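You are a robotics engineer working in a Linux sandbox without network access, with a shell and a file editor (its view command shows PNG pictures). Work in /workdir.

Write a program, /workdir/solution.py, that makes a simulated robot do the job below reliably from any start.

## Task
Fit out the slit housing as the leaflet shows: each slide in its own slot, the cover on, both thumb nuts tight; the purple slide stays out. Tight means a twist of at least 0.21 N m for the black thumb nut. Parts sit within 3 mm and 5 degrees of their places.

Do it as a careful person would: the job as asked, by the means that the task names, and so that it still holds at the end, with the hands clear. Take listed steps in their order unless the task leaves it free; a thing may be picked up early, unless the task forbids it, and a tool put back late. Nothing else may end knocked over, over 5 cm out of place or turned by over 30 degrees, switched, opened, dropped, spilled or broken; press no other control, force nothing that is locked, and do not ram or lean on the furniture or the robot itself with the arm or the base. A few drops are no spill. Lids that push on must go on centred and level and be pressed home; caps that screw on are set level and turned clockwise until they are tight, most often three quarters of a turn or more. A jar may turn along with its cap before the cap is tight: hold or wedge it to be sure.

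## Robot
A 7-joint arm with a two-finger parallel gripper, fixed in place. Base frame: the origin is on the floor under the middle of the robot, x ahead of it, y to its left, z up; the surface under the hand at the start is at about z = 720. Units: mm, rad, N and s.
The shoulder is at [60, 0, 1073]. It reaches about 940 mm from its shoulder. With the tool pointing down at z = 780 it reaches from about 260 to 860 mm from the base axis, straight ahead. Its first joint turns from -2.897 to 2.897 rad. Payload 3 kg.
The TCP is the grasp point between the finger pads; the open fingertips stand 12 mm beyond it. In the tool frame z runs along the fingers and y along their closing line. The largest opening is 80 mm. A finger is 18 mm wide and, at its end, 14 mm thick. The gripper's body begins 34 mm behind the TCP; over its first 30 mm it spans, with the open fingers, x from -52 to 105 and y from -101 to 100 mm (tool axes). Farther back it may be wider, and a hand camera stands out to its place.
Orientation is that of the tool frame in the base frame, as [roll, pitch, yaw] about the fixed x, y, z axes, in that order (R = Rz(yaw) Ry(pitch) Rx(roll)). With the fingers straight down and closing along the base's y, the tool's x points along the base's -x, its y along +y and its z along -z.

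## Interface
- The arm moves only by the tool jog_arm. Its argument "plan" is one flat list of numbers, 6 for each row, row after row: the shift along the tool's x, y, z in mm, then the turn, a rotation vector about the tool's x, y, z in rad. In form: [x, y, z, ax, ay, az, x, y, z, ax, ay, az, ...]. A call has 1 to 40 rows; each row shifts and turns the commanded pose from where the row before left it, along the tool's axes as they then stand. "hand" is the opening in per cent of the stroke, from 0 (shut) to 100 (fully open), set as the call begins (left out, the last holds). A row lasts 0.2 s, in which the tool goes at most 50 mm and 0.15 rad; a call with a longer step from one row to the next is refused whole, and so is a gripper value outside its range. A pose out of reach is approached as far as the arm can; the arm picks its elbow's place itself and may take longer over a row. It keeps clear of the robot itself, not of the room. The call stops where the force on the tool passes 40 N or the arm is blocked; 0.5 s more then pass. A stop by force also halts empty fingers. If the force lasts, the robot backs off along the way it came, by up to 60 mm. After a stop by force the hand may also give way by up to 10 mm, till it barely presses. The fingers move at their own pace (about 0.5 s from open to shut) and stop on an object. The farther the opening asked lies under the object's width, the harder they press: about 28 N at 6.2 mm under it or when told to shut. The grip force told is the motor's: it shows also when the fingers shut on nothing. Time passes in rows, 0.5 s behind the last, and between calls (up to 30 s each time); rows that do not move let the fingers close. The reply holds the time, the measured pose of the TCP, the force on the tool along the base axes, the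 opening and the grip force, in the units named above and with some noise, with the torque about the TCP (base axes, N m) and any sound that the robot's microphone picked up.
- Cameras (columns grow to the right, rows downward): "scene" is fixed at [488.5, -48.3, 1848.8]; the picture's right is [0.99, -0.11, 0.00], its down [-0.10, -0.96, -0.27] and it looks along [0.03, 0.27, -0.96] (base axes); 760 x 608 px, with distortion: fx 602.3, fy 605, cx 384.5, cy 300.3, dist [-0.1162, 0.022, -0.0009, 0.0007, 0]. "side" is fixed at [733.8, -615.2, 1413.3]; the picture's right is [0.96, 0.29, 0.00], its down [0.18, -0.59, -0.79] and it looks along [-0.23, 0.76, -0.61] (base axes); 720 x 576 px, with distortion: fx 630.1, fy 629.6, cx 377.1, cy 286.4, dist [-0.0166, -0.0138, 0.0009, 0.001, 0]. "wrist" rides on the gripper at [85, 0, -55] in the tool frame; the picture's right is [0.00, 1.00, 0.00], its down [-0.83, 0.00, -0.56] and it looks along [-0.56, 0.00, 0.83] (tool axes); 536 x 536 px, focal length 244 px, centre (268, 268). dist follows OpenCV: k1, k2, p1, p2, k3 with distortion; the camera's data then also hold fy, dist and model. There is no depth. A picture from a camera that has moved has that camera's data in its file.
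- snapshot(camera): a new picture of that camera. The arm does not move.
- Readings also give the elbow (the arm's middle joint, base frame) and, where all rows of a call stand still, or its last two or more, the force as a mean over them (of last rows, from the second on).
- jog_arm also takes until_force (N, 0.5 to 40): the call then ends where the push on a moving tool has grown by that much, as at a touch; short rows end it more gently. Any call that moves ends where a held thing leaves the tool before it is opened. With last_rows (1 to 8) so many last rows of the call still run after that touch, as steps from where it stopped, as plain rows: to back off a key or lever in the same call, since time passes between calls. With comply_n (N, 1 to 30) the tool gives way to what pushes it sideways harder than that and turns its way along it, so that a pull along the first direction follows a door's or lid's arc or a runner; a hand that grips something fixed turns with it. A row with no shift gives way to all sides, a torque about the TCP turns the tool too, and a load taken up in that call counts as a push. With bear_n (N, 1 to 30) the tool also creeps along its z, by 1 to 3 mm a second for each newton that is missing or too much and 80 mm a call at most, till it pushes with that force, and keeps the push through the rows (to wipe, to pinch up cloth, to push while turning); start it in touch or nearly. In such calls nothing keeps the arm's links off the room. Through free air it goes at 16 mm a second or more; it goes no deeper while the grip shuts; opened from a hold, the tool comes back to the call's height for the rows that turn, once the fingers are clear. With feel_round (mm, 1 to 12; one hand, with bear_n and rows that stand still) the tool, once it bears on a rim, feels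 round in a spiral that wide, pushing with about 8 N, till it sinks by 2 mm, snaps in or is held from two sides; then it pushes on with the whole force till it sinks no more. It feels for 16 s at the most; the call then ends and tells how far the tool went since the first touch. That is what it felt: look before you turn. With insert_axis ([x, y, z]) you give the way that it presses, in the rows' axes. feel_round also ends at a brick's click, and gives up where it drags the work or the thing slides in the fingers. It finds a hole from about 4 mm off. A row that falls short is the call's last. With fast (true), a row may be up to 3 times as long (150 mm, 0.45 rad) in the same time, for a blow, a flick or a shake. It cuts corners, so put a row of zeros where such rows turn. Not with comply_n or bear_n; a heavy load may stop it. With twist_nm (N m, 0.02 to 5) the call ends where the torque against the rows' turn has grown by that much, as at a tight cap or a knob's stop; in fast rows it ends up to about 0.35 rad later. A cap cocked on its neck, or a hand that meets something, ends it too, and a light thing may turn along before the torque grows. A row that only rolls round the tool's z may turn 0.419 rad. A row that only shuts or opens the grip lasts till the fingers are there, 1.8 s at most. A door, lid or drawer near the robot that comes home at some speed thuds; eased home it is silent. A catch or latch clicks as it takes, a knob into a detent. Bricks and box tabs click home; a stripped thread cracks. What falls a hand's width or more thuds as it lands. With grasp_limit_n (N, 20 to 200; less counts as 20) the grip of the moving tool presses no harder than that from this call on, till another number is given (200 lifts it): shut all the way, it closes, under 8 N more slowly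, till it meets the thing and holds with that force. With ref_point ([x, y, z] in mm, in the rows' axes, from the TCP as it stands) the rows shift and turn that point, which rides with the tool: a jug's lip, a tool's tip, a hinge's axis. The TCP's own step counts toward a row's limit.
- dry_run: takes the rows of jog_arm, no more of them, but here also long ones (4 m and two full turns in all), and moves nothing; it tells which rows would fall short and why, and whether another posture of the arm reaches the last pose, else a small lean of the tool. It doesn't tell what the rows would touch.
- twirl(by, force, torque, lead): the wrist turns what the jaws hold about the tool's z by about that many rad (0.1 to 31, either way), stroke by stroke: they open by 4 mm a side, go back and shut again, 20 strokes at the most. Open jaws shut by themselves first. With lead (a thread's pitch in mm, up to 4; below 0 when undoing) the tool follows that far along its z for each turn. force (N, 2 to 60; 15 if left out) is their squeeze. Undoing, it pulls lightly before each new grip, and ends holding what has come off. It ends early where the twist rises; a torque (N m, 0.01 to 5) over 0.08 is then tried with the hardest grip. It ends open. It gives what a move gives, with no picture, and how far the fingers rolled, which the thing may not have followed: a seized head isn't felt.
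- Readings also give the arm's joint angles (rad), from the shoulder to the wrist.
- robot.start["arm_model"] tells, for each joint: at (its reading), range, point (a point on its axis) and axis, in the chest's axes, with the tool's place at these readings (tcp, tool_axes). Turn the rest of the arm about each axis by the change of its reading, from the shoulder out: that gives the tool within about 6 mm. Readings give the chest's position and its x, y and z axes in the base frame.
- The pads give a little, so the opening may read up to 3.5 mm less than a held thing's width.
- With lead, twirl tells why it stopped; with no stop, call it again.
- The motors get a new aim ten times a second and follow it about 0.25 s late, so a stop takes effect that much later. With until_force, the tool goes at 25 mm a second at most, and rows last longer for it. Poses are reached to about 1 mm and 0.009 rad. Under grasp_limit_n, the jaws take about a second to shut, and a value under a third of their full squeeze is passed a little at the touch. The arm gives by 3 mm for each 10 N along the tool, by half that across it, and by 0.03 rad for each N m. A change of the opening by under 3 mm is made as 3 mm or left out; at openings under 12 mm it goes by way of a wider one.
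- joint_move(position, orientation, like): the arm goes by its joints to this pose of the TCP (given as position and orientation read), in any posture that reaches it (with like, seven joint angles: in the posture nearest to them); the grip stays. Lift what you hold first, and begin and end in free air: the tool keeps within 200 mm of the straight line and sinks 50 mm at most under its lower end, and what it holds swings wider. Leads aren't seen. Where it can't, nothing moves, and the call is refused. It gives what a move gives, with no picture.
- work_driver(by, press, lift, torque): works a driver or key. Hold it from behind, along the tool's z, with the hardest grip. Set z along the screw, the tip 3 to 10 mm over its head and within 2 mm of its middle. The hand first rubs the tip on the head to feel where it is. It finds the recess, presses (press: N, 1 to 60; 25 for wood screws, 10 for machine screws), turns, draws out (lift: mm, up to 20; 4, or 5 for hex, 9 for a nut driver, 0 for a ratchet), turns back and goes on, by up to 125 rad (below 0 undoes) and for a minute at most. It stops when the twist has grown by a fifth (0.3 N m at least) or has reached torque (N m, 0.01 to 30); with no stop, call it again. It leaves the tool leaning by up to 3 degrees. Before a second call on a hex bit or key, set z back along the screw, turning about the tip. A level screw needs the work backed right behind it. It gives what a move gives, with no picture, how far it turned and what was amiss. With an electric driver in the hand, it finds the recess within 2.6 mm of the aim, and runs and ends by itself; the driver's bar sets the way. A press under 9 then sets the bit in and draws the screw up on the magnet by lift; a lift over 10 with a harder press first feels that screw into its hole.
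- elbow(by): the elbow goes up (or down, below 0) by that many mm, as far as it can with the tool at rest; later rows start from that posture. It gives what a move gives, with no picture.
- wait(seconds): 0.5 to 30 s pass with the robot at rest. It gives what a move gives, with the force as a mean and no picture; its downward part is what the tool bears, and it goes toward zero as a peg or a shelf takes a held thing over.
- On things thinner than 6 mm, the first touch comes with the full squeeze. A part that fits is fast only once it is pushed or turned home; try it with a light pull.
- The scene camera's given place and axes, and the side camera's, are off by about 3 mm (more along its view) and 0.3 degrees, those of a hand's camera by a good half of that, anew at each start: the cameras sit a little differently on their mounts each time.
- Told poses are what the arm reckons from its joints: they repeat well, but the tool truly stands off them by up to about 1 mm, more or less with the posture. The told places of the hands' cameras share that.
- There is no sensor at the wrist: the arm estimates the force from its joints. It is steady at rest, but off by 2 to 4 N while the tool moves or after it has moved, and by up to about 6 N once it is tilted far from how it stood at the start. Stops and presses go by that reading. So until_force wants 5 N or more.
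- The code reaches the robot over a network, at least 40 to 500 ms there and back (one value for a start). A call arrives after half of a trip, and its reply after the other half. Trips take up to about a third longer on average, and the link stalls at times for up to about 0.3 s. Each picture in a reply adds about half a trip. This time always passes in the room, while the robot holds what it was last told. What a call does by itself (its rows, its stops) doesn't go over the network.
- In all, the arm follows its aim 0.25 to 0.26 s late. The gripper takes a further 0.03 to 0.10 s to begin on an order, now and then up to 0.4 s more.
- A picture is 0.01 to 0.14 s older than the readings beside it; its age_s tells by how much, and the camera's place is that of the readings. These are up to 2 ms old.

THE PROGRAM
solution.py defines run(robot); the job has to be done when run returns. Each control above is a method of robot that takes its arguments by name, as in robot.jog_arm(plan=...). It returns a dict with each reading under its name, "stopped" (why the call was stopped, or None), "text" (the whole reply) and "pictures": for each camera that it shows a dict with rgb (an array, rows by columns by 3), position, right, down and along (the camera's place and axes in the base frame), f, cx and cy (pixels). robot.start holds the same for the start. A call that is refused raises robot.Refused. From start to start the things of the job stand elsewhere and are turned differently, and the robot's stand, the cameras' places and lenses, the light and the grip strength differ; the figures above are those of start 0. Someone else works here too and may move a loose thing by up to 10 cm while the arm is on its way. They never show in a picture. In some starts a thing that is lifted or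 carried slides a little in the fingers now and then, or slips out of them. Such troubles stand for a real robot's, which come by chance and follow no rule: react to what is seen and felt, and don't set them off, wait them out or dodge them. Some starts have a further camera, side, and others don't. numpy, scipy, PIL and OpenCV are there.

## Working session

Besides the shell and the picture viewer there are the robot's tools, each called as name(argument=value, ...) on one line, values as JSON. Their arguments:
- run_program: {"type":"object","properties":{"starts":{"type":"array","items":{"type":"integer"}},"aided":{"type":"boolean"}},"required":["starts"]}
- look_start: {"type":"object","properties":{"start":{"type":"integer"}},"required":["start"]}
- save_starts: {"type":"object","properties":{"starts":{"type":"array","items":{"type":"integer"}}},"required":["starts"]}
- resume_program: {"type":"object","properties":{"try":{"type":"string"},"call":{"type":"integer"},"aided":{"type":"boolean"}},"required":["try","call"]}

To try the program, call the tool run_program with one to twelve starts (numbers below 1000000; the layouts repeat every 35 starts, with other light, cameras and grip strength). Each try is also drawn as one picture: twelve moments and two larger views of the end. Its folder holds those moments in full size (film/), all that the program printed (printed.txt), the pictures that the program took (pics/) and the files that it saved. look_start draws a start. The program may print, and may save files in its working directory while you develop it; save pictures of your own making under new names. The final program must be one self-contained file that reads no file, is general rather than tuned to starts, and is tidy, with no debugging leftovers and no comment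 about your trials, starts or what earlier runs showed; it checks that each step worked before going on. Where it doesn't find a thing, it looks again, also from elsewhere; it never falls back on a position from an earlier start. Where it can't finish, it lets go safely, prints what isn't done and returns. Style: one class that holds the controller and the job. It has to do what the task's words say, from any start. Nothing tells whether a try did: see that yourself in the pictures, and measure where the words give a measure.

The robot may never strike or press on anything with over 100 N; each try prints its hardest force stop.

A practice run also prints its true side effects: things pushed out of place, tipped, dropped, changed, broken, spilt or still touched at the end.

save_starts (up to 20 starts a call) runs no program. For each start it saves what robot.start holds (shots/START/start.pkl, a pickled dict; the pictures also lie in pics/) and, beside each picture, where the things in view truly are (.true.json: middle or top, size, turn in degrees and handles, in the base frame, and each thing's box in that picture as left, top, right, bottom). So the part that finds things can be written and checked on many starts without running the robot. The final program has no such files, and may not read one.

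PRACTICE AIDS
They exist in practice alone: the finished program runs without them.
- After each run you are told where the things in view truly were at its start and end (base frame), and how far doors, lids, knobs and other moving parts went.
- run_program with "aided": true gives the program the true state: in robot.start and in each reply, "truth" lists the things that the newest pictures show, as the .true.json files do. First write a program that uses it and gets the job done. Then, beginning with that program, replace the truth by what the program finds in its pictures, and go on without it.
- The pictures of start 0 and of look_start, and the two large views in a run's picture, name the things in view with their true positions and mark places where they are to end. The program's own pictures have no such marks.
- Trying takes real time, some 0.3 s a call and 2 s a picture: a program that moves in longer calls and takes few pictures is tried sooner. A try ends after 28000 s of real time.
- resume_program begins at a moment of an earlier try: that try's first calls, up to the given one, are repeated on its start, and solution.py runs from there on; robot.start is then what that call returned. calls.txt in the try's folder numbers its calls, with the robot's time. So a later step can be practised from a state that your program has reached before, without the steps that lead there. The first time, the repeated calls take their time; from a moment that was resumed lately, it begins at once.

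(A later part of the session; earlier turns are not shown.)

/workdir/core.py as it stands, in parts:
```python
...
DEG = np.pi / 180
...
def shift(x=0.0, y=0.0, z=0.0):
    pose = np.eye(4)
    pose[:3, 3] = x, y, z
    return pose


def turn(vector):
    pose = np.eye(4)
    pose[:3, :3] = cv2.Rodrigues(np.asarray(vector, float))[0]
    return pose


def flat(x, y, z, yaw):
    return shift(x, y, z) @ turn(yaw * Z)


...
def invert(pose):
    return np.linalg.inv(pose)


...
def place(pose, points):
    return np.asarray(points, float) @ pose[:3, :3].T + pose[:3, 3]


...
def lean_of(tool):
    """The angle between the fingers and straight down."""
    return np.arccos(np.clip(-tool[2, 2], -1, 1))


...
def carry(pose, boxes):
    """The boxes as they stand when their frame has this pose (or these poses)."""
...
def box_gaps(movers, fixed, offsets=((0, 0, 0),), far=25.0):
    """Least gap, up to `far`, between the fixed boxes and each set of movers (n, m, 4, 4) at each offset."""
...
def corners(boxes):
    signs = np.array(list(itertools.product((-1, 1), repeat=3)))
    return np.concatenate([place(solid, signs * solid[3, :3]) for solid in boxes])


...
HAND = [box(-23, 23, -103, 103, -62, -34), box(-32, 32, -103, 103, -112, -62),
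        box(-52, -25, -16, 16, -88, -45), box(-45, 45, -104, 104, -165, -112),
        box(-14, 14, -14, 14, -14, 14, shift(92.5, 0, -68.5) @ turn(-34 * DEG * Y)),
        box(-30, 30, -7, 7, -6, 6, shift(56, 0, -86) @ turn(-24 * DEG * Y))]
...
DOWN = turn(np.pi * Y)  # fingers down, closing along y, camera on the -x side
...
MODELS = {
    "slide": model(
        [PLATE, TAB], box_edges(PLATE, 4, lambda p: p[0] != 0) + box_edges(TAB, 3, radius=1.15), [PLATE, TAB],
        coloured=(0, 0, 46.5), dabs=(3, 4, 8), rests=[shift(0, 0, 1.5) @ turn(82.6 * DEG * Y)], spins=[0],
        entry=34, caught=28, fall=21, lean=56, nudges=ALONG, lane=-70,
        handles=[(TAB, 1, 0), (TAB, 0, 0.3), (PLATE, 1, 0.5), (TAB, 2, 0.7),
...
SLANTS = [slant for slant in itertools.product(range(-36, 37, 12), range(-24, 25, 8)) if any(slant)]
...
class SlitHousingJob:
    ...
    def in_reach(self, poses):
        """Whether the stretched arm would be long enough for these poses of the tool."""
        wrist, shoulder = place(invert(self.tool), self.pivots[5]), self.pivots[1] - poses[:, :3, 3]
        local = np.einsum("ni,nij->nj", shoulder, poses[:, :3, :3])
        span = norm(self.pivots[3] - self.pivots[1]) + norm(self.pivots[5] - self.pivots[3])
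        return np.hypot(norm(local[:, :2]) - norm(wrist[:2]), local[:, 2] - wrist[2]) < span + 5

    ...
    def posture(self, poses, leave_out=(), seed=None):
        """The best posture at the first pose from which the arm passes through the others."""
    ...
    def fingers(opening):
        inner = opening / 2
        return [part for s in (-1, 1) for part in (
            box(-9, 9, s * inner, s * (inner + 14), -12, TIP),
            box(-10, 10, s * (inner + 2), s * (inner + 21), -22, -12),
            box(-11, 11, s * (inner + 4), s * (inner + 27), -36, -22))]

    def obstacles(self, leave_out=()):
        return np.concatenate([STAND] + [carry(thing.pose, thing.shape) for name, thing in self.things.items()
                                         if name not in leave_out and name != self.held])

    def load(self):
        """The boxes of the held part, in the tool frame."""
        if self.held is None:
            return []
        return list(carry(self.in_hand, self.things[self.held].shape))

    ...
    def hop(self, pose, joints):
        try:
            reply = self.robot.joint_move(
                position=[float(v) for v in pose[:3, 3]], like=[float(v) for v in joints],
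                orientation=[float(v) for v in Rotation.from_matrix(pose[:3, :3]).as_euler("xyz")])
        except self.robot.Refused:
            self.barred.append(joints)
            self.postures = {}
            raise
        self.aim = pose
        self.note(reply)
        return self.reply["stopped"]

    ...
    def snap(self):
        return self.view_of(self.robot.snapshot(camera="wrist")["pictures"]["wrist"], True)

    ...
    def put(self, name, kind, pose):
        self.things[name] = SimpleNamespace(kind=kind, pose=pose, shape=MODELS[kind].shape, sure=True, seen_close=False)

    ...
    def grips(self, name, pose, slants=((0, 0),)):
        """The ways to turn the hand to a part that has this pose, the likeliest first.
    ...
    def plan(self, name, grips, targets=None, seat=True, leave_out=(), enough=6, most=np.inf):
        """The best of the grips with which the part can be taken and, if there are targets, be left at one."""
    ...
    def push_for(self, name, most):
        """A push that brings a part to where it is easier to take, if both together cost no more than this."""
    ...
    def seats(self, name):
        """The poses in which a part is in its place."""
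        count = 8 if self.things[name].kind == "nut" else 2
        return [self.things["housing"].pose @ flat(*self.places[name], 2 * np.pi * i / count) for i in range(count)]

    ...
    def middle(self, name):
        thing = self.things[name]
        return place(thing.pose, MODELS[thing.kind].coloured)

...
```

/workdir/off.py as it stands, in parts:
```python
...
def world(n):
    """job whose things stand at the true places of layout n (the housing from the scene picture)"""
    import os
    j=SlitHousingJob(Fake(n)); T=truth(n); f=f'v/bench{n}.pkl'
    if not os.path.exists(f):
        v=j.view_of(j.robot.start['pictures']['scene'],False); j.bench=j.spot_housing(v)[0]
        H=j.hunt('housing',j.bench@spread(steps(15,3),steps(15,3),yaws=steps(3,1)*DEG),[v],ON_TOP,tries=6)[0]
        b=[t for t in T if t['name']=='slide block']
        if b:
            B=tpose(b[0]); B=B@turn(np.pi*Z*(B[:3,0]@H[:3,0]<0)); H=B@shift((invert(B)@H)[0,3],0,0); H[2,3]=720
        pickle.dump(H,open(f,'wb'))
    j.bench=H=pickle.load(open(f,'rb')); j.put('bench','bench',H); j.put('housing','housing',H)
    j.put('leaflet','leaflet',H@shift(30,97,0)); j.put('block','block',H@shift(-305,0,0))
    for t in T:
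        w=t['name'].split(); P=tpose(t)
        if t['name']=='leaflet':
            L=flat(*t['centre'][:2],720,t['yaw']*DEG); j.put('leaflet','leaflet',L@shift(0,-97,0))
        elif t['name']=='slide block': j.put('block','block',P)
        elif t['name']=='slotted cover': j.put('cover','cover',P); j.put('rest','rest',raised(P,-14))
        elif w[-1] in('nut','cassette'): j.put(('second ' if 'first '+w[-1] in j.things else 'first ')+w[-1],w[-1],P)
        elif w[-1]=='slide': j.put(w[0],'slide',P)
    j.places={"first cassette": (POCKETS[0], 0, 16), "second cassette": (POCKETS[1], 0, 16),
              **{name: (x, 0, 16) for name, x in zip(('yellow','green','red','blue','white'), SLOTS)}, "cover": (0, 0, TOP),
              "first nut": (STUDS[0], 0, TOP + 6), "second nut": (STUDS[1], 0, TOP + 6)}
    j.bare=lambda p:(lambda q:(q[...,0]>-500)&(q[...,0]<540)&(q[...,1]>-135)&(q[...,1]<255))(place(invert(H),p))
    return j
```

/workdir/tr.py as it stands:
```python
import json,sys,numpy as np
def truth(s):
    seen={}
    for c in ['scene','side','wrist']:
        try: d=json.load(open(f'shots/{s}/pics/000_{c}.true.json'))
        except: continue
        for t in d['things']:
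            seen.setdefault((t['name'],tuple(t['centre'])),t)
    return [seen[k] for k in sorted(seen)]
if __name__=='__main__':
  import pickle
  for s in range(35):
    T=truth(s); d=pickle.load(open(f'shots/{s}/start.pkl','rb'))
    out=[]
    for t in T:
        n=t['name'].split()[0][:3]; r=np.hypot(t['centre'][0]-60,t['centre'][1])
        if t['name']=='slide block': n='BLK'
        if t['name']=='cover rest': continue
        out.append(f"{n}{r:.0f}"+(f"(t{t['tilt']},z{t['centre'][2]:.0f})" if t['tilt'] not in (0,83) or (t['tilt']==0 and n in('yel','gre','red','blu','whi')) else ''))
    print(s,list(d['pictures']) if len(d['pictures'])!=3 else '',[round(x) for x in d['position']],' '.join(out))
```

```bash
cd /workdir; export OMP_NUM_THREADS=1; ls runs/076_start148/pics | grep png | sort -n | awk 'NR>40 && NR<75' | tr '\n' ' '; awk '$2>500 && $2<640' runs/076_start148/calls.txt | sed 's/ s / /;s/joint_move/J/;s/jog_arm/j/;s/snapshot/S/' | tr '\n' ';'; cat mont.py
```

```text
245_wrist.png 253_wrist.png 260_wrist.png 268_wrist.png 271_wrist.png 276_wrist.png 295_wrist.png 298_wrist.png 309_wrist.png 318_wrist.png 327_wrist.png 330_wrist.png 334_wrist.png 339_wrist.png 346_wrist.png 349_wrist.png 358_wrist.png 368_wrist.png 375_wrist.png 380_wrist.png 388_wrist.png 391_wrist.png 400_wrist.png 412_wrist.png 418_wrist.png 421_wrist.png 427_wrist.png 430_wrist.png 433_wrist.png 436_wrist.png 439_wrist.png 442_wrist.png 445_wrist.png 448_wrist.png 282 500.4 J;283 502.1 J;284 503.6 J;285 505.1 J;286 506.6 J;287 508.3 j;288 508.4 S;289 510.1 J;290 511.6 J;291 511.8 S;292 513.3 J;293 514.7 J;294 516.1 J;295 516.3 S;296 527.3 j;297 528.8 J;298 530.3 J;299 531.7 J;300 531.8 S;301 532.9 j;302 535.9 j;303 538.1 j;304 539.6 j;305 543.2 j;306 543.4 S;307 544.5 J;308 545.5 J;309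 545.7 S;310 549.1 j;311 552.1 j;312 554.0 j;313 557.1 j;314 559.4 J;315 560.8 J;316 562.3 J;317 563.7 J;318 563.9 S;319 564.8 j;320 567.9 j;321 568.7 j;322 569.6 j;323 570.4 j;324 572.7 j;325 574.1 j;326 577.8 j;327 577.9 S;328 579.7 J;329 581.2 J;330 582.8 J;331 584.3 J;332 585.8 J;333 587.4 J;334 587.5 S;335 588.6 j;336 590.8 j;337 595.5 j;338 595.6 S;339 597.2 j;340 598.7 j;341 600.4 J;342 601.9 J;343 603.5 J;344 605.0 J;345 606.6 j;346 606.8 S;347 607.9 J;348 608.9 J;349 609.0 S;350 618.1 j;351 621.0 J;352 622.5 J;353 623.9 J;354 625.4 J;355 627.0 J;356 628.0 J;357 628.2 S;358 629.1 j;359 632.2 j;360 633.0 j;361 633.9 j;362 634.7 j;363 637.0 j;364 638.4 j;import cv2,sys,numpy as np
def mont(files,out,cols=3,scale=1.0,crop=None):
    ims=[]
    for f in files:
        im=cv2.imread(f) if isinstance(f,str) else f
        if crop: im=im[crop[1]:crop[3],crop[0]:crop[2]]
        im=cv2.resize(im,None,fx=scale,fy=scale,interpolation=cv2.INTER_CUBIC if scale>1 else cv2.INTER_AREA)
        if isinstance(f,str): cv2.putText(im,f.split('/')[-1][:-4],(3,14),0,0.5,(0,0,255),1)
        ims.append(im)
    h=max(i.shape[0] for i in ims);w=max(i.shape[1] for i in ims)
    ims=[cv2.copyMakeBorder(i,0,h-i.shape[0],0,w-i.shape[1],0) for i in ims]
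    while len(ims)%cols: ims.append(np.zeros_like(ims[0]))
    cv2.imwrite(out,np.vstack([np.hstack(ims[i:i+cols]) for i in range(0,len(ims),cols)]))
if __name__=='__main__':
    mont(sys.argv[4:],sys.argv[1],int(sys.argv[2]),float(sys.argv[3]))
```

```bash
cd /workdir; export OMP_NUM_THREADS=1; awk '$1>=364 && $1<=432' runs/076_start148/calls.txt | sed 's/ s / /;s/joint_move/J/;s/jog_arm/j/;s/snapshot/S/' | tr '\n' ';'; P=runs/076_start148/pics; python3 mont.py v/m.png 4 0.6 $P/{358,368,375,380,388,391,400,412,418,421,427,430}_wrist.png; for k in 358 368 375 380 388 391 400 412 418 421; do python3 -c "
import json;d=json.load(open('$P/${k}_wrist.json'));print($k,d['position'],d['along'])"; done
```

```text
364 638.4 j;365 642.2 j;366 644.1 J;367 645.6 J;368 647.3 j;369 647.4 S;370 648.7 J;371 650.1 J;372 651.5 J;373 652.9 J;374 653.8 J;375 653.9 S;376 655.6 J;377 657.1 J;378 657.3 S;379 689.0 J;380 690.5 J;381 692.0 J;382 693.5 J;383 693.7 S;384 695.3 J;385 696.9 J;386 697.0 S;387 698.7 J;388 700.2 J;389 700.6 S;390 702.7 J;391 703.8 J;392 703.9 S;393 706.2 J;394 707.5 J;395 707.7 S;396 709.0 J;397 710.3 J;398 710.5 S;399 711.7 J;400 712.7 J;401 712.9 S;402 714.2 J;403 715.4 J;404 715.6 S;405 717.3 J;406 718.8 J;407 720.3 J;408 721.8 J;409 723.3 J;410 723.5 S;411 724.7 J;412 725.8 J;413 725.9 S;414 727.8 J;415 728.9 J;416 729.0 S;417 730.2 J;418 731.2 J;419 731.4 S;420 733.2 J;421 734.2 J;422 734.3 S;423 735.8 J;424 738.3 J;425 739.8 J;426 741.4 J;427 742.9 J;428 743.1 S;429 744.6 J;430 745.9 J;431 746.1 S;432 747.3 J;358 [485.3, 548.2, 909.4] [-0.0007, 0.2346, -0.9721]
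368 [486.3, 548.0, 909.8] [-0.0003, 0.2344, -0.9722]
375 [341.3, 594.7, 864.9] [-0.9338, -0.0034, -0.3577]
380 [340.3, 594.4, 804.3] [-0.9333, 0.0005, -0.359]
388 [196.0, 479.9, 919.7] [0.002, 0.5639, -0.8258]
391 [266.2, 479.9, 918.9] [0.0014, 0.5634, -0.8262]
400 [29.0, 835.2, 870.1] [-0.3886, -0.3589, -0.8487]
412 [24.2, 752.2, 954.2] [0.0021, -0.0031, -1.0]
418 [-11.9, 612.4, 954.3] [-0.0031, 0.0002, -1.0]
421 [-52.5, 647.1, 954.3] [-0.0003, -0.0018, -1.0]
```

View /workdir/v/m.png

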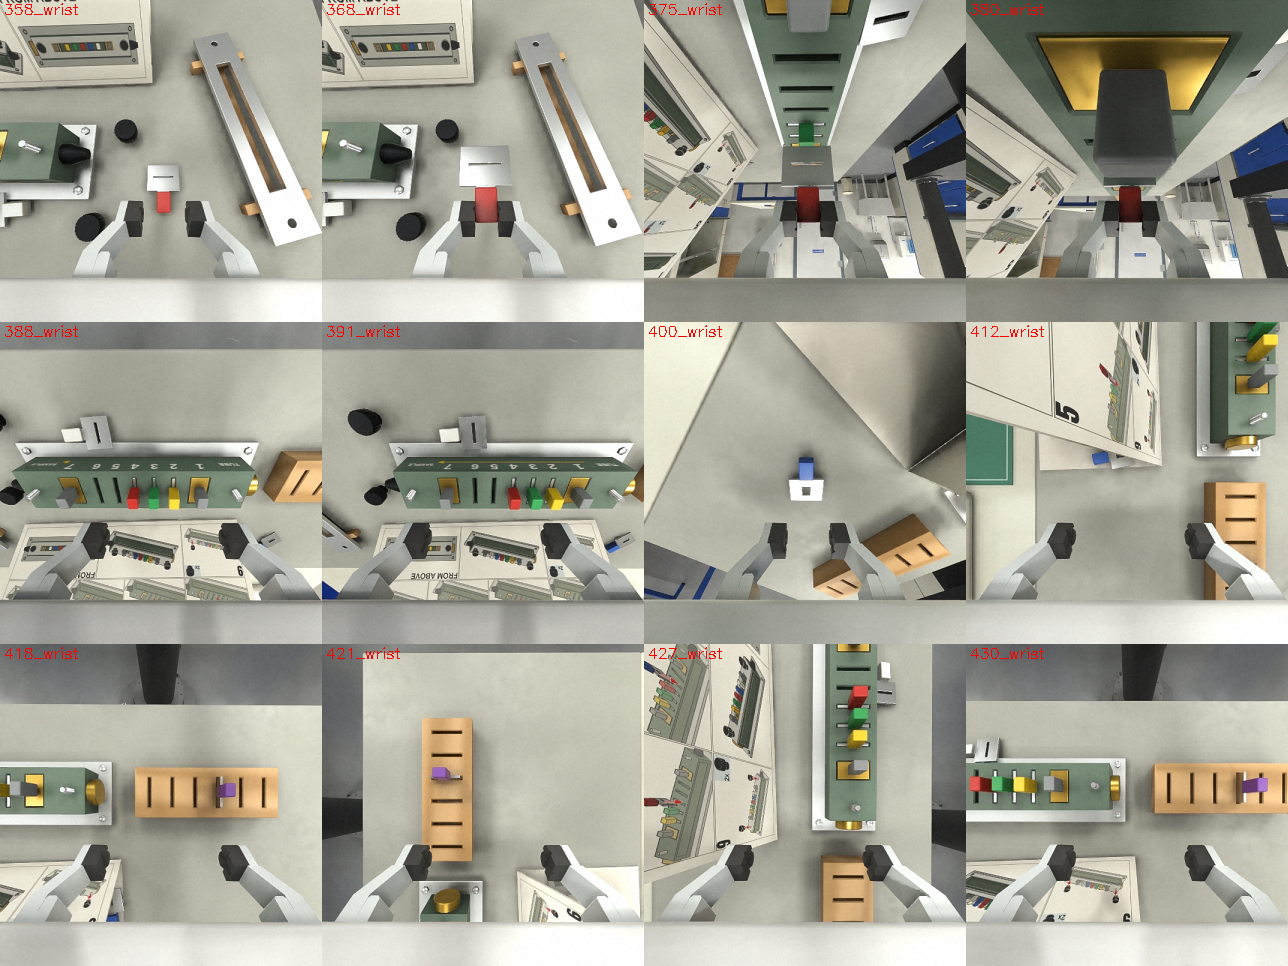

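```bash
cd /workdir; cat src/50_look.py; sed -n 1,200p src/30_vision.py
```

```text
    # ------------------------------------------------------------ looking round

    def look_from(self, stations, tilt=CAMERA_TILT):
        """Pictures from these places of the camera over the bench, or from as near to them as the arm gets."""
        views = []
        for x, y, height, half_turns in stations:
            pose = self.bench @ flat(x, y, height, half_turns * np.pi) @ turn(tilt * Y) @ DOWN @ shift(*-CAMERA)
            inward = (self.pivots[0] - pose[:3, 3]) * (1, 1, 0)
            for back in range(0, 250, 35):
                goal = shift(*back * inward / norm(inward)) @ pose
                if self.gaps([goal], HAND + self.fingers(80))[0] < 12:
                    continue
                joints = self.posture([goal])[0]
                if joints is not None and self.route(goal, joints):
                    self.travel(goal, joints)
                    if self.width < 75:
                        self.set_opening(80)
                    views.append(self.snap())
                    break
        return views

    def sight_housing(self):
        """Tell from the scene camera roughly where the housing is; the arm is swung aside if it hides it."""
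        for swing in (0, 0.6, -1.2):
            if swing:
                self.hop(raised(turn(swing * Z) @ self.pose, 40), self.joints + swing * np.eye(7)[0])
            view = self.view_of(self.robot.snapshot(camera="scene")["pictures"]["scene"], False)
            pose, score = self.spot_housing(view)
            if score > 0.58:
                return pose
        raise RuntimeError("the housing was not found")

    def survey(self):
        """Find the housing and the things round it."""
        self.things, self.bench, self.views = {}, None, []
        self.bench = self.sight_housing()
        for stations in (SURVEY, SECOND_SURVEY):
            self.things = {}
            self.put("unknown", "unknown", self.bench)
            self.views += self.look_from(stations)
            pose, score = self.find_housing(self.views)
            if score < 0.3:
                continue
            self.bench = pose
            self.put("bench", "bench", pose)
            self.put("housing", "housing", pose @ turn(np.pi * Z * (self.tube_end(self.views) > 0)))
            (leaflet, printed), (block, wooden) = self.find_leaflet(self.views), self.find_level("block", 0, self.views)
            if min(printed, wooden) > 0.22:
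                break
        else:
            raise RuntimeError("the housing, its leaflet and the slide block were not all found")
        self.put("leaflet", "leaflet", leaflet)
        self.put("block", "block", block)
        del self.things["unknown"]
        for view in self.views:
            self.balance(view)
        self.update(self.views)
        if not all(self.known(name) for name in ("cover", *PARTS)):
            self.views += self.look_from(SECOND_SURVEY)
            self.update(self.views)

    def tube_end(self, views):
        """Whether the brass tube is at the housing's -x or +x end."""
        def brass(side):
            points = place(self.bench, [(side * x, y, 44) for x in (149, 152, 155) for y in (-6, 0, 6)])
            near = self.showing(views, points[4] + 8 * Z, ["housing"])
            return sum(likeness(self.sample(view.rgb, self.project(view, points)), "brass").sum() for view in near)
        return max((-1, 1), key=brass)

    def read_leaflet(self):
        """Take the parts' places from the leaflet's picture from above, and their order from its steps."""
        for x, y, z in ((120, -117, 135), (140, -135, 150), (100, -150, 175)):
            self.travel(self.things["leaflet"].pose @ flat(x, y, z, np.pi / 2) @ turn(-0.2 * Y) @ DOWN)
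            order = self.printed_order(self.snap())
            if order:
                break
        else:
            raise RuntimeError("the leaflet could not be read")
        groups = (CASSETTES, POCKETS, 16), (order, SLOTS, 16), (["cover"], [0], TOP), (NUTS, STUDS, TOP + 6)
        self.places = {name: (x, 0, height) for names, xs, height in groups for name, x in zip(names, xs)}

    def printed_order(self, view):
        """The slides' colours from the tube's end on, as printed between the two nuts; None if they are not plain."""
        board = self.fit("leaflet", self.things["leaflet"].pose, [view], ON_TOP, ["leaflet"])[0] @ BOARD

        def ink(spots, radius):
            dots = spots[..., None, :] + radius * np.array([0 * X, *ring(8)])
            return self.sample(view.image, self.project(view, place(board, dots))).mean(-2)

        window = spread(steps(6, 0.5), steps(6, 0.5))[:, :3, 3]
        left, right = [spots[ink(spots, 3.5).sum(1).argmin()]
                       for spots in (PLAN_VIEW + window + x * X for x in (-52, 52))]
        middle, scale = (left + right) / 2, (right - left) / (STUDS[1] - STUDS[0])
        grey = ink(middle + np.outer((-102, 102), scale), 2).mean(0)
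        ends = ink(middle + np.outer((-152, 152), scale), 1) / grey
        tabs = ink(middle + np.outer(SLOTS, scale), 1) / grey
        shares = tabs / tabs.sum(1, keepdims=True)
        order = [min(SLIDES, key=lambda name: norm(share - COLOURS[name][:3])) for share in shares]
        warmth = ends[:, 0] - ends[:, 2]
        if set(order) != set(SLIDES) or np.ptp(warmth) < 0.12:
            return None
        return order if warmth[0] > warmth[1] else order[::-1]

    def find_cover(self, views):
        """The cover lies on its rest, unless it was moved or dropped."""
        def merit(fit):
            return fit[1] * self.possible("cover", fit[0][None])[0]

        fits = []
        for foot in (REST_TOP, 0, 30, TOP, STUD_TOP):
            fits.append(self.find_level("cover", foot, views))
            if merit(fits[-1]) > 0.5:
                break
        tilted = [self.find_tilted("cover", pose, views) for pose, _ in fits]
        best = max(fits + [(pose, score - 0.1) for pose, score in tilted], key=merit)
        return best[0], merit(best) * (merit(best) > 0.42)

    def middle(self, name):
        thing = self.things[name]
        return place(thing.pose, MODELS[thing.kind].coloured)

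    def still_there(self, name, views):
        """Whether the views, so far as they show its place, agree with a part's known pose."""
        thing = self.things[name]
        near = self.showing(views, self.middle(name) + 4 * Z, [name], 5)
        if len(near) < 2:
            return True
        pose, score = self.fit(thing.kind, thing.pose, near, ON_TOP, [name])
        return score > 0.4 and apart(pose, thing.pose)[0] < 3 and self.colour_share(name, pose, near) > 0.3

    def follow(self, views):
        """Keep track of the things that only stand on the bench, and so may have been nudged or moved."""
        for name in [name for name in ("leaflet", "block", "rest") if name in self.things]:
            thing = self.things[name]
            near = [view for view in views
                    if len(self.seen_edges(view, name, thing.pose, self.obstacles([name]))) > 35][:4]
            if len(near) > 1 and (score := self.fit(name, thing.pose, near, AS_TAKEN, [name])[1]) < 0.45:
                moves = np.concatenate([spread(steps(24, 3), steps(45, 2.5), yaws=steps(18, 1.2) * DEG),
                                        spread(steps(102, 3), steps(100, 2.5), yaws=steps(2.4, 1.2) * DEG)])
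                pose, better = self.hunt(name, thing.pose @ moves, near, ON_TOP, [name])
                if better > max(0.4, score + 0.1):
                    thing.pose = pose

    def update(self, views, area=BENCH_AREA):
        """Check the loose parts against new views, and find those that are not where they were."""
        self.follow(views)
        loose = [name for name in ("cover", *PARTS) if name not in self.done]
        for name in loose:
            if name in self.things and not (self.things[name].sure and self.still_there(name, views)):
                self.last_seen[name] = self.middle(name)
                del self.things[name]
        for name in [name for name in loose if name not in self.things]:
            pose, score = self.find_cover(views) if name == "cover" else self.find_part(name, views, area)
            if score > (0.48 if name in NUTS else 0.33):
                self.put(name, PARTS[name][0] if name in PARTS else name, pose)
                self.things[name].seen_close = area != BENCH_AREA
                self.things[name].sure = score > 0.46 or area != BENCH_AREA
                if name == "cover" and "rest" not in self.things and abs(pose[2, 3] - self.bench[2, 3] - REST_TOP) < 2:
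                    self.put("rest", "rest", raised(pose, -REST_TOP))

    def known(self, name):
        return name in self.things and self.things[name].sure

    def look_round(self, spot):
        """Look at a place from three sides, and bring the parts there up to date."""
        x, y, _ = place(invert(self.bench), spot)
        views = self.look_from([(x + 45, y, 235, 1), (x, y - 70, 235, 0.5), (x - 45, y, 235, 0)])
        self.update(views, (x - 140, x + 140, y - 140, y + 140))

    def seek(self, name):
        """Make sure of where a part is: look where it was last (but not each third time), then over the whole bench."""
        if self.known(name):
            return
        views = []
        self.searches[name] += 1
        for stations in ((), SURVEY, SECOND_SURVEY)[self.searches[name] % 3 == 0:]:
            if stations:
                views += self.look_from(stations)
                self.update(views)
            if name in self.things and not self.known(name):
                self.look_round(self.middle(name))
            elif not stations and name not in self.things and name in self.last_seen:
                self.look_round(self.last_seen[name])
            if self.known(name):
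                return
        raise LookupError(f"the {name} was not found")

    # ------------------------------------------------------------ pictures

    def view_of(self, picture, on_hand):
        told = shift(*picture["position"])
        told[:3, :3] = Rotation.from_matrix(
            np.array([picture["right"], picture["down"], picture["along"]]).T).as_matrix()
        image = cv2.GaussianBlur(np.asarray(picture["rgb"], np.float32), (0, 0), 0.6)
        focal = np.array([picture["f"], picture.get("fy", picture["f"])])
        centre = np.array([picture["cx"], picture["cy"]]) - 0.5
        if picture.get("dist") is not None:
            image = cv2.undistort(image, np.r_[np.c_[np.diag(focal), centre], [Z]], np.array(picture["dist"], float))
        view = SimpleNamespace(told=told, on_hand=on_hand, image=image, tool=self.pose, focal=focal, centre=centre,
                               hand=carry(self.pose, HAND[:1] + self.fingers(max(0.0, self.width))))
        self.balance(view)
        return view

    def balance(self, view):
        """Scale the colours so that the bench reads 1, 1, 1."""
        if self.bench is None:
            grey = np.median(view.image.reshape(-1, 3), axis=0)
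        else:
            spots = place(self.bench, [(x, y, 0) for x in range(-500, 520, 12) for y in range(-130, 250, 12)])
            screens = np.concatenate([view.hand, self.obstacles(["bench", "unknown"])])
            spots = spots[self.inside(view, self.project(view, spots))]
            spots = spots[~hidden(self.eye(view)[:3, 3], spots, screens)]
            enough = len(spots) > 60 or self.grey is None
            grey = np.median(self.sample(view.image, self.project(view, spots)), axis=0) if enough else self.grey
            self.grey = grey if self.grey is None else self.grey
        view.rgb = view.image / np.maximum(grey, 20).astype(np.float32)
        view.grain = grain_of(view.rgb)

    def snap(self):
        return self.view_of(self.robot.snapshot(camera="wrist")["pictures"]["wrist"], True)

    def eye(self, view):
        return view.told @ self.mount if view.on_hand else view.told

    def project(self, view, points):
        local = place(invert(self.eye(view)), points)
        depth = local[..., 2:]
        return np.where(depth > 1, local[..., :2] / np.maximum(depth, 1), 9.0) * view.focal + view.centre

    @staticmethod
    def inside(view, pixels, border=3):
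        return ((pixels > border) & (pixels < np.array(view.image.shape[1::-1]) - 1 - border)).all(-1)

    @staticmethod
    def sample(image, pixels):
        count = pixels[..., 0].size
        grid = np.resize(pixels.astype(np.float32), (count // 1024 + 1, 1024, 2)) if count else np.zeros((1, 1, 2), "f")
        values = cv2.remap(image, grid, None, cv2.INTER_LINEAR, borderMode=cv2.BORDER_REPLICATE)
        return values.reshape(-1, *image.shape[2:])[:count].reshape(*pixels.shape[:-1], *image.shape[2:])

    # ------------------------------------------------------------ fitting models to edges

    @staticmethod
    def shown(kind, facing):
        """Which edges show, by how their two faces are turned toward the eye."""
        return (facing.max(0) > 0.02) & ((facing.min(0) <= 0.02) | (not MODELS[kind].outline))

    def seen_edges(self, view, kind, pose, screens):
        """The model's edge points that this view can show."""
        edges, eye = MODELS[kind].edges, self.eye(view)[:3, 3]
        points = place(pose, edges[:, 0])
        toward = (eye - points) @ pose[:3, :3]
        facing = np.einsum("nj,nkj->kn", toward / norm(toward)[:, None], edges[:, 2:4])
        good = self.shown(kind, facing) & self.inside(view, self.project(view, points))
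        screens = np.concatenate([screens, view.hand, carry(pose, MODELS[kind].screens)])
        good[good] = ~hidden(eye, points[good], screens)
        if MODELS[kind].outline:
            good[good] = ~hidden(eye, 2 * points[good] - eye, carry(pose, MODELS[kind].screens))
        one, two = np.where(facing.min(0) < 0, abs(facing), 1)[..., None]
        outward = two * edges[:, 2] + one * edges[:, 3]  # where a rounded edge shows
        edges = edges.copy()
        edges[:, 0] += edges[:, 5] * (outward / norm(outward)[:, None] - edges[:, 2] - edges[:, 3])
        return edges[good]

    def rate(self, kind, poses, views):
        """How well the model's edges run along edges in the views, for each of many poses."""
        edges, total, count = MODELS[kind].edges, np.zeros(len(poses)), np.full(len(poses), 5.0)
        edges = edges[::max(1, len(edges) // 70), :4].transpose(1, 2, 0).astype(np.float32)
        for view in views:
            local = (invert(self.eye(view)) @ poses).astype(np.float32)
            points, along, *faces = local[:, :3, :3] @ edges[:, None]
            points = points + local[:, :3, 3:]
            plane = points[:, :2] / np.maximum(points[:, 2:], 1)
            pixels = plane.transpose(0, 2, 1) * np.float32(view.focal) + np.float32(view.centre)
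            good = self.shown(kind, -(np.array(faces) * points).sum(2)) & self.inside(view, pixels)
            dx, dy = (along[:, :2] - plane * along[:, 2:]).transpose(1, 0, 2)
            grain = self.sample(view.grain, pixels)
            total += (good * (grain[..., 0] * (dy * dy - dx * dx) - 2 * grain[..., 1] * dx * dy)
                      / (dx * dx + dy * dy + 1e-9)).sum(1)
            count += good.sum(1)
        return total / count

    def showing(self, views, point, leave_out=(), most=4):
        """The views in which a point is in plain sight, the nearest first."""
        points, screens = np.array([point]), self.obstacles(["bench", "unknown", *leave_out])
        views = [view for view in views if self.inside(view, self.project(view, points), 12)[0]
                 and not hidden(self.eye(view)[:3, 3], points, np.concatenate([screens, view.hand]))[0]]
        return sorted(views, key=lambda view: norm(self.eye(view)[:3, 3] - point) / view.focal[0])[:most]

    def match(self, view, edges, pose, reach):
        """Search across each edge point: its place, normal in the picture, miss in pixels and contrast."""
        points = place(pose, edges[:, 0])
        pixels = self.project(view, points)
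        along = self.project(view, points + edges[:, 1] @ pose[:3, :3].T) - pixels
        normals = along[:, ::-1] * (1, -1) / np.maximum(norm(along), 1e-6)[:, None]
        side = ((self.project(view, points + edges[:, 4] @ pose[:3, :3].T) - pixels) * normals).sum(1)
        offsets = np.arange(-reach - 1.5, reach + 2, 0.5)
        profile = self.sample(view.rgb, pixels[:, None] + offsets[:, None] * normals[:, None])
        change = (profile[:, 2:] - profile[:, :-2]) / (0.35 + 0.65 * profile[:, 1:-1].mean(2, keepdims=True))
        light = change.mean(2)
        strength = np.hypot(light, 1.5 * norm(change - light[..., None]))
        sided = norm(edges[:, 4]) > 0
        strength[sided] = np.maximum(0, -light * np.sign(side)[:, None])[sided]
        before, peak, after = strength[:, :-2], strength[:, 1:-1], strength[:, 2:]
        offsets = offsets[2:-2]
        merit = (peak >= before) * (peak >= after) * peak / (peak + 0.15) * np.exp(-(offsets / (reach + 0.5)) ** 2)
        best = np.arange(len(points)), merit.argmax(1)
        bend = np.minimum(before[best] + after[best] - 2 * peak[best], -1e-6)
        miss = offsets[best[1]] + np.clip(0.25 * (before[best] - after[best]) / bend, -0.5, 0.5)
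        contrast = np.where(merit[best] > 0, peak[best] ** 2 / (peak[best] ** 2 + 0.04 ** 2), 0)
        return points, normals, miss, contrast

    def fit(self, kind, pose, views, slack, leave_out=(), reaches=(4, 3, 2, 2, 1.5), calibrate=False,
            frame=None, doubt=6):
        """Move a model onto the edges in the views; `slack` is how far it may shift and turn in the frame.

        Gives the pose and the share of the model's edge points that were met, with `doubt` more counted as missed.
        """
        screens = self.obstacles(["bench", "unknown", *leave_out])
        seen = [(view, self.seen_edges(view, kind, pose, screens)) for view in views]
        seen = [(view, edges) for view, edges in seen if len(edges) >= 8]
        if not seen:
            return pose, 0.0
        stiffness = 1 / np.r_[slack, [2.0] * 3 + [0.003] * 3 if calibrate else [1e-6] * 6] ** 2
        moved = np.r_[np.zeros(6), calibrate * self.mount[:3, 3], calibrate * rotvec(self.mount)]
        if frame is None:
            frame = shift(*place(pose, MODELS[kind].edges[:, 0].mean(0)))
        for reach in reaches:
            matrix, vector, met = np.diag(stiffness), -stiffness * moved, []
            for view, edges in seen:
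                points, normals, miss, contrast = self.match(view, edges, pose, reach)
                eye = self.eye(view)
                local = place(invert(eye), points)
                slope = np.c_[normals, -(normals * local[:, :2]).sum(1) / local[:, 2]] * view.focal[0] / local[:, 2:]
                push = slope @ eye[:3, :3].T @ frame[:3, :3]
                rows = np.c_[push, np.cross(place(invert(frame), points), push), -slope, -np.cross(local, slope)]
                weight = contrast / (1 + (miss / (0.3 * reach)) ** 2)
                matrix += rows.T * weight @ rows
                vector += rows.T * weight @ miss
                met.append(contrast * np.exp(-(miss / max(1.0, view.focal[0] / local[:, 2].mean() * 0.7)) ** 2))
            step = np.linalg.solve(matrix, vector)
            moved += step
            pose = frame @ shift(*step[:3]) @ turn(step[3:6]) @ invert(frame) @ pose
            if calibrate:
                self.mount = self.mount @ shift(*step[6:9]) @ turn(step[9:])
        met = np.concatenate(met)
        return pose, met.sum() / (len(met) + doubt)

    def hunt(self, kind, poses, views, slack, leave_out=(), tries=4, **options):
        """The best of the fits that begin at the most promising of many poses."""
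        rating = np.concatenate([self.rate(kind, poses[i:i + 1500], views[:3]) for i in range(0, len(poses), 1500)])
        marks = np.einsum("nij,mj->nmi", poses[:, :3, :3], corners(MODELS[kind].shape[:1])) + poses[:, None, :3, 3]
        fits = []
        for _ in range(tries):
            best = rating.argmax()
            fits.append(self.fit(kind, poses[best], views, slack, leave_out, **options))
            rating[norm(marks - marks[best]).max(1) < 8] = -1
        return max(fits, key=lambda fit: fit[1])

    # ------------------------------------------------------------ finding things

    def put(self, name, kind, pose):
        self.things[name] = SimpleNamespace(kind=kind, pose=pose, shape=MODELS[kind].shape, sure=True, seen_close=False)

    def grid(self, area, pitch, heights):
        """Points over the bench, by height, row and column."""
        z, y, x = np.meshgrid(heights, np.arange(*area[2:], pitch), np.arange(*area[:2], pitch), indexing="ij")
        return place(self.bench, np.stack([x, y, z], -1))

    def green_bars(self, view):
        """Poses of the green things of about the housing's size that stand out in a view."""
        xs, ys = np.arange(-400, 1100, 3.0), np.arange(-950, 950, 3.0)
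        points = np.stack([*np.meshgrid(xs, ys), np.full((len(ys), len(xs)), BENCH_Z)], -1)
        pixels = self.project(view, points + TOP * Z)
        inside, light = self.inside(view, pixels), np.log(self.sample(view.image, pixels) + 8)
        green = light[..., 1] - (light[..., 0] + light[..., 2]) / 2
        green = (np.clip((green - np.median(green[inside])) / 0.1, 0, 1) * inside).astype(np.float32)
        (x, y), yaws, scores = np.meshgrid(steps(180, 3), steps(180, 3)), np.arange(0, 180, 2) * DEG, []
        for yaw in yaws:
            u, v = abs(x * np.cos(yaw) + y * np.sin(yaw)), abs(y * np.cos(yaw) - x * np.sin(yaw))
            inner, outer = (u < 145) & (v < 30), (u < 175) & (v < 65) & ~((u < 150) & (v < 35))
            scores.append(cv2.filter2D(green, -1, inner / inner.sum() - outer / outer.sum()))
        points, yaws, scores = points.reshape(-1, 3), yaws[np.argmax(scores, 0).ravel()], np.max(scores, 0).ravel()
        poses = []
        while len(poses) < 12 and scores.max() > 0.2:
            pose = flat(*points[scores.argmax()], yaws[scores.argmax()])
```

```bash
cd /workdir; export OMP_NUM_THREADS=1 OPENBLAS_NUM_THREADS=1; cat > t53.py <<'E'
from off import *
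import time,core
j=world(8)
print('leaflet',(invert(j.bench)@j.things['leaflet'].pose)[:3,3])
j.put('leaflet','leaflet',flat(257,802,720,2*DEG)@shift(0,-97,0))
for n in ['first cassette','second cassette','yellow','green','red']: j.things[n].pose=j.seats(n)[0]; j.done.append(n)
P=shift(65,776,728)@turn(102*DEG*Z)@turn(82.6*DEG*Y)@shift(0,0,-29.5)
j.put('blue','slide',P); print(P, j.middle('blue'))
t=time.time()
print(j.plan('blue',j.grips('blue',P),enough=2)[1],time.time()-t)
g,c=j.plan('blue',j.grips('blue',P,SLANTS));print(c,time.time()-t)
if g: print(lean_of(g.at@g.tool)/DEG,g.slant/DEG,g.half)
p=j.push_for('blue',np.inf);print(p,time.time()-t)
# which orientations put the tips on the slide
fing=j.fingers(0); sol=j.obstacles(['blue'])
for lean in range(30,85,5):
    out=[]
    for az in range(90,280,10):
        for spin in range(0,360,15):
            d=np.array([np.cos(az*DEG),np.sin(az*DEG),0])
            T=shift(*j.middle('blue')+8*Z)@turn(lean*DEG*np.cross(Z,d))@turn((az+spin)*DEG*Z)@DOWN@shift(0,0,-8)
            if box_gaps(carry([T],HAND),sol).min()>3 and j.in_reach(T[None])[0]:
                q,s=j.posture([T],['blue'])
                if q is not None: out.append((az,spin,round(s,1),int(box_gaps(carry([T],HAND+fing),sol,np.arange(8,72,4)[:,None]*Z).min())))
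    print(lean,out)
E
python3 t53.py
```

```text
leaflet [25.8  93.19 -0.  ]
[[ -0.03  -0.98  -0.21  71.08]
 [  0.13  -0.21   0.97 747.38]
 [ -0.99   0.     0.13 724.2 ]
 [  0.     0.     0.     1.  ]] [ 61.49 792.49 730.19]
inf 1.4692339897155762
inf 29.697640419006348
None 52.724069595336914
30 []
35 []
40 []
45 []
50 []
55 []
60 []
65 []
70 []
75 []
80 []
```

```bash
cd /workdir; export OMP_NUM_THREADS=1 OPENBLAS_NUM_THREADS=1; cat > t53.py <<'E'
from off import *
import time,core
j=world(8)
j.put('leaflet','leaflet',flat(257,802,720,2*DEG)@shift(0,-97,0))
for n in ['first cassette','second cassette','yellow','green','red']: j.things[n].pose=j.seats(n)[0]; j.done.append(n)
P=shift(65,776,728)@turn(102*DEG*Z)@turn(82.6*DEG*Y)@shift(0,0,-29.5)
j.put('blue','slide',P)
print(place(invert(j.things['leaflet'].pose)@P,corners(MODELS['slide'].shape)).T)
fing=j.fingers(0); sol=j.obstacles(['blue'])
for lean in range(10,85,10):
    out=[];a=b=0
    for az in range(90,280,10):
        for spin in range(0,360,15):
            d=np.array([np.cos(az*DEG),np.sin(az*DEG),0])
            T=shift(*j.middle('blue')+8*Z)@turn(lean*DEG*np.cross(Z,d))@turn((az+spin)*DEG*Z)@DOWN@shift(0,0,-8)
            if box_gaps(carry([T],HAND),sol).min()>3:
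                a+=1
                if not j.in_reach(T[None])[0]: continue
                b+=1
                q,s=j.posture([T],['blue'])
                if q is not None: out.append((az,spin,round(s,1),int(box_gaps(carry([T],HAND+fing),sol,np.arange(8,72,4)[:,None]*Z).min())))
    print(lean,a,b,out)
E
python3 t53.py
```

```text
[[-167.98 -173.84 -207.37 -213.23 -168.05 -173.9  -207.44 -213.3  -185.72 -189.86 -201.48 -205.61 -185.99 -190.13 -201.75 -205.88]
 [  52.19   85.39   45.24   78.45   52.57   85.77   45.62   78.83   83.72  107.15   80.94  104.38   85.24  108.68   82.46  105.9 ]
 [   5.69   10.07    5.69   10.07    2.71    7.09    2.71    7.09   14.66   17.75   14.66   17.75    2.76    5.85    2.76    5.85]]
10 0 0 []
20 0 0 []
30 1 0 []
40 1 0 []
50 3 0 []
60 0 0 []
70 0 0 []
80 0 0 []
```

```bash
cd /workdir; python3 - <<'E'
L=[l.split() for l in open('runs/076_start143/calls.txt')]
t=0;o=[]
for l in L:
    c,s,n=int(l[0]),float(l[1]),l[3]
    k={'joint_move':'J','jog_arm':'j','snapshot':'S','twirl':'T','wait':'W'}[n]
    o.append(f'|{c}S' if k=='S' else 'J' if k=='J' else f' {k}{s-t:.1f}');t=s
print(''.join(o))
E
```

```text
|1SJJ|4SJJ|7SJJ|10SJJ|13SJJ|16SJJJJ|21SJJ|24SJJ|27SJJ|30SJJ|33S j3.6JJJJ|39S j1.8 j3.1 j0.9 j0.9 j0.9 j2.4 j1.5 j1.6 j2.1 j2.3 j3.7 j1.5|52SJJJ|56S j1.1 j2.3 j0.9 j0.9 j0.9 j7.3|63S j2.6 j2.2JJ j2.1|69SJJ|72S j2.3JJJJ|78S j1.1 j3.1 j0.9 j0.9 j0.9 j2.3 j1.6 j3.7|87SJJJJJJ|94S j1.0 j2.3 j0.9 j0.9 j0.9 j2.6 j1.4JJ j1.7|105SJJ|108S j10.5JJJ|113S j1.1 j3.0 j0.9 j0.9 j0.9 j2.3 j1.5 j2.2 j1.1 j2.3|124SJJJJJJJ|132S j3.5 j3.3 j1.5 j3.2JJ|139S j1.1 j3.1 j0.9 j1.0 j0.9 j2.3 j1.5 j3.7|148SJJJJJJ|155S j2.5 j0.9 j0.9 j1.0 j2.2 j1.5 j1.4|163S j1.2 j1.1 j0.9 j0.9 j0.9 j1.9 j1.1|171S j1.0 j1.2 j0.9 j0.9 j0.9 j1.7 j1.3|179S j1.1 j1.1 j0.9 j0.9 j1.0 j1.4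 j1.3|187S j1.3 j1.1 j0.9 j1.0 j0.9 j3.9|194S j1.5 j1.3JJJJ j1.5|202SJJ|205S j3.3JJJJ|211S j1.0 j3.1 j0.9 j0.9 j1.0 j2.3 j1.5 j2.3 j1.7 j1.1 j1.7JJJJJ j1.7|229SJJ|232SJJ|235S j2.5JJJJJJ|243S j1.1 j3.2 j0.9 j0.9 j0.9 j2.3 j1.5 j1.3 j1.1 j3.1|254SJJJJJJ|261S j1.1 j2.3 j0.9 j0.9 j0.9 j2.0 j2.3|269S j2.1 j1.7JJJJ j1.7|277SJJ|280S j12.5JJJ|285S j1.1 j3.1 j0.9 j0.9 j0.9 j2.3 j1.5 j3.7|294SJJJJJ|300S j3.4 j3.4 j1.5 j3.3JJ|307S j1.1 j3.1 j2.3 j1.6 j3.7|313SJJJ|317S j1.1 j2.3 j0.9 j0.9 j0.9 j4.9|324S j1.7 j1.7JJJJJ j1.5|333SJJ|336S j3.8JJJJJJ|344S j1.1 j3.1 j0.9 j0.9 j1.0 j2.3 j1.5 j3.7|353SJJ|356S j1.4JJJJ j1.7|363SJJ|366SJJ|369S j8.3JJJJJJ|377S j1.1 j3.1 j2.3 j1.3 j1.4 j1.3 j1.3 j1.3 j1.5 j3.7|388SJJJJ|393S j3.4 j3.4 j1.7 j3.3 j2.6JJJJ|403S j1.0 j3.1 j1.1 j0.9 j0.9 j2.3 j1.5 j3.7|412SJJJJJJ j1.7|420SJJ|423SJJ|426S j8.7JJJ|431S j1.1 j3.1 j0.9 j1.0 j1.0 j2.3 j1.5 j3.7|440SJJJJJ|446S j3.5 j3.5 j1.3 j3.4JJ|453S j1.0 j3.2 j0.8 j0.9 j0.9 j2.4 j1.5 j3.7|462SJJJJJJ|469S j2.4 j1.0 j4.5|473S j1.7 j1.6JJJJJ j1.7|482SJJ|485S j3.0JJJJJ|492S j1.1 j3.1 j0.9 j0.9 j0.9 j2.3 j1.5 j1.4 j1.1 j1.6 j1.5 j2.3 j1.5|506SJJJJJJ|513S j1.3 j2.1 j0.9 j0.9 j1.0 j2.0 j1.5 j1.3|522S j1.0 j1.1 j1.0 j0.9 j4.1|528S j1.6 j1.6JJJJJ j1.7|537SJJ|540S j2.3JJ|544S j1.0 j3.2 j1.0 j0.9 j0.9 j2.3 j1.5 j3.7|553SJJJJJ|559S j1.4 j1.2 j0.9 j0.9 j5.1|565S j1.7 j2.4JJJ j1.5|572SJJ|575S j3.9JJ|579S j1.1 j3.1 j0.9 j1.0 j0.9 j2.5 j0.9 j1.3 j1.6 j1.1 j1.5 j1.6 j2.0 j1.1 j1.5 j1.6 j1.1 j1.1 j1.1 j2.2|600SJJ|603S j1.9 j0.9 j0.9 j0.9 j1.3 j2.6 j4.6|611S j1.4 j1.7JJ j1.5|617SJJ|620S j2.1JJ|624S j4.5 T63.2 j7.7 j0.9 j0.9 j0.9 T60.9 j7.7 j0.9 j0.9 j0.9 T26.1 j0.9 j0.9 j0.9 j0.9 j1.7 j1.5 j1.2 j1.5 j0.9 j0.9 j0.9 j0.9 T31.9 j7.7 j0.9 j0.9 j0.9 j1.7 j1.6 j7.0 j1.5 j3.1 j1.0 j0.9 j0.9 j1.6 j4.5 j1.5 j5.9 j0.9 j0.9 j0.9 j1.5 j4.5 j1.5 j1.7JJJ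 j1.4|677SJJ|680S j4.8JJJJJJJ|689S j1.0 j3.1 j0.9 j0.9 j0.9 j2.4 j1.6 j2.3 j1.1 j2.3 j1.1 j1.1 j1.5 j1.1 j2.5|705SJJ|708S j1.6 j1.0 j0.8 j0.9 j1.3 j2.5 j5.7|716S j1.7 j1.6JJJJJ j1.5|725SJJ|728S j2.1JJ|732S j4.5 j1.0 j0.9 j1.0 T61.5 j7.9 j0.9 j0.9 j0.9 T60.0 j7.7 j0.9 j0.9 j1.0 T26.5 j4.1 j0.9 j0.9 j0.9 j1.7 j1.5 j1.5 j1.5 j1.9 j0.9 j1.0 j0.8 T12.1 j2.1 j0.9 j0.9 j1.9 j1.5 j3.2 j1.5 j2.2 j0.9 j1.5 j4.6 j1.5 j5.7 j0.9 j1.0 j0.9 j1.5 j4.5 j1.5 j1.6JJJJ j1.5|786SJJ|789SJJ|792S
```

```bash
cd /workdir; cat > solution.py <<'E'
def run(robot):
    print(robot.start["text"][:600])
E
```

```text
(no output)
```

resume_program(try="076_start143", call=609)

```text
start 143: the program ran to its end; ended at 954 s after 0 calls; force stops 1, the hardest at 69 N; side effects: op nut1 is still touched; picture: runs/077_start143/film.png
truly, at the start (base frame, mm): yellow attenuator slide middle [352.0, 240.0, 725.0], turned 140.0 degrees; green nickel filter slide middle [151.0, 388.0, 725.0], turned -61.0 degrees; red divergence slit slide middle [265.0, 584.0, 725.0], turned 27.0 degrees; blue beam mask slide middle [310.0, 303.0, 727.0], turned 45.0 degrees; white scatter slit slide middle [239.0, 320.0, 725.0], turned -90.0 degrees; brass foil cassette middle [38.0, 527.0, 749.0], turned 54.0 degrees; brass foil cassette middle [359.0, 585.0, 749.0], turned -147.0 degrees; slotted cover middle [741.0, 107.0, 737.0], turned 56.0 degrees; black thumb nut middle [447.0, 169.0, 733.0], turned 111.0 degrees; black thumb nut middle [391.0, 194.0, 733.0], turned -48.0 degrees; purple pinhole slide middle [180.0, 520.0, 759.0], turned -45.0 degrees; slide block middle [191.0, 509.0, 736.0], turned -45.0 degrees
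truly, at the end (base frame, mm): yellow attenuator slide middle [373.0, 327.0, 766.0], turned 135.0 degrees; green nickel filter slide middle [390.0, 311.0, 766.0], turned -45.0 degrees; red divergence slit slide middle [406.0, 293.0, 766.0], turned 135.0 degrees; blue beam mask slide middle [424.0, 277.0, 766.0], turned -45.0 degrees; white scatter slit slide middle [440.0, 259.0, 766.0], turned 135.0 degrees; brass foil cassette middle [349.0, 351.0, 766.0], turned -45.0 degrees; brass foil cassette middle [463.0, 236.0, 766.0], turned -45.0 degrees; slotted cover middle [406.0, 294.0, 773.0], turned -45.0 degrees; black thumb nut middle [447.0, 169.0, 733.0], turned 111.0 degrees; black thumb nut middle [316.0, 384.0, 797.0], turned -3.0 degrees; slide block middle [191.0, 509.0, 736.0], turned -45.0 degrees; purple pinhole slide middle [180.0, 520.0, 759.0], turned -45.0 degrees; leaflet middle [560.0, 389.0, 853.0], turned -47.0 degrees
clock: 953.6
position: [316.4, 384.0, 804.2]
orientation: [3.136, -0.005, -1.571]
ft_force: [2.2, 1.7, 1.5]
wrist_torque: [-0.07, 0.14, 0.19]
width: 27.7
gripper_force: 18.1
joint angles: [0.941, 0.307, 0.035, 2.51, -0.03, 0.332, -0.567]
elbow: [160.0, 141.8, 1348.9]
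joints allow a turn about the tool's z of: [3.491, -3.84]
chest position: [0.0, -0.1, 1072.9]
chest axes: [[1.0, 0.0, 0.0], [0.0, 1.0, 0.0], [0.0, 0.0, 1.0]]
stops so far: 1, the hardest at 69 N
stopped in row 10: the force on the tool changed by as much as was asked; the commanded pose now lies on the row's line, as far along as
```

```bash
cd /workdir; cat > solution.py <<'E'
def run(robot):
    t = robot.start["text"]
    print(t[:200], t[440:])
E
```

```text
(no output)
```

resume_program(try="076_start143", call=608)

```text
start 143: the program ran to its end; ended at 951 s after 0 calls; force stops 1, the hardest at 69 N; side effects: op nut1 is still touched; picture: runs/078_start143/film.png
truly, at the start (base frame, mm): yellow attenuator slide middle [352.0, 240.0, 725.0], turned 140.0 degrees; green nickel filter slide middle [151.0, 388.0, 725.0], turned -61.0 degrees; red divergence slit slide middle [265.0, 584.0, 725.0], turned 27.0 degrees; blue beam mask slide middle [310.0, 303.0, 727.0], turned 45.0 degrees; white scatter slit slide middle [239.0, 320.0, 725.0], turned -90.0 degrees; brass foil cassette middle [38.0, 527.0, 749.0], turned 54.0 degrees; brass foil cassette middle [359.0, 585.0, 749.0], turned -147.0 degrees; slotted cover middle [741.0, 107.0, 737.0], turned 56.0 degrees; black thumb nut middle [447.0, 169.0, 733.0], turned 111.0 degrees; black thumb nut middle [391.0, 194.0, 733.0], turned -48.0 degrees; purple pinhole slide middle [180.0, 520.0, 759.0], turned -45.0 degrees; slide block middle [191.0, 509.0, 736.0], turned -45.0 degrees
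truly, at the end (base frame, mm): yellow attenuator slide middle [373.0, 327.0, 766.0], turned 135.0 degrees; green nickel filter slide middle [390.0, 311.0, 766.0], turned -45.0 degrees; red divergence slit slide middle [406.0, 293.0, 766.0], turned 135.0 degrees; blue beam mask slide middle [424.0, 277.0, 766.0], turned -45.0 degrees; white scatter slit slide middle [440.0, 259.0, 766.0], turned 135.0 degrees; brass foil cassette middle [349.0, 351.0, 766.0], turned -45.0 degrees; brass foil cassette middle [463.0, 236.0, 766.0], turned -45.0 degrees; slotted cover middle [406.0, 294.0, 773.0], turned -45.0 degrees; black thumb nut middle [447.0, 169.0, 733.0], turned 111.0 degrees; black thumb nut middle [316.0, 383.0, 806.0], turned -2.0 degrees; slide block middle [191.0, 509.0, 736.0], turned -45.0 degrees; purple pinhole slide middle [180.0, 520.0, 759.0], turned -45.0 degrees; leaflet middle [560.0, 389.0, 853.0], turned -47.0 degrees
clock: 951.0
position: [316.2, 383.4, 813.3]
orientation: [3.138, -0.005, -1.571]
ft_force: [1.6, -1.3, 0.0]
mean force: [1.62, -1.27, -0.02]
wrist_torque: [0.11, 0.08, 0.16]
width: 27.5
gripper_force 0], [0.0, 0.0, 1.0]]
stops so far: 1, the hardest at 69 N
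```

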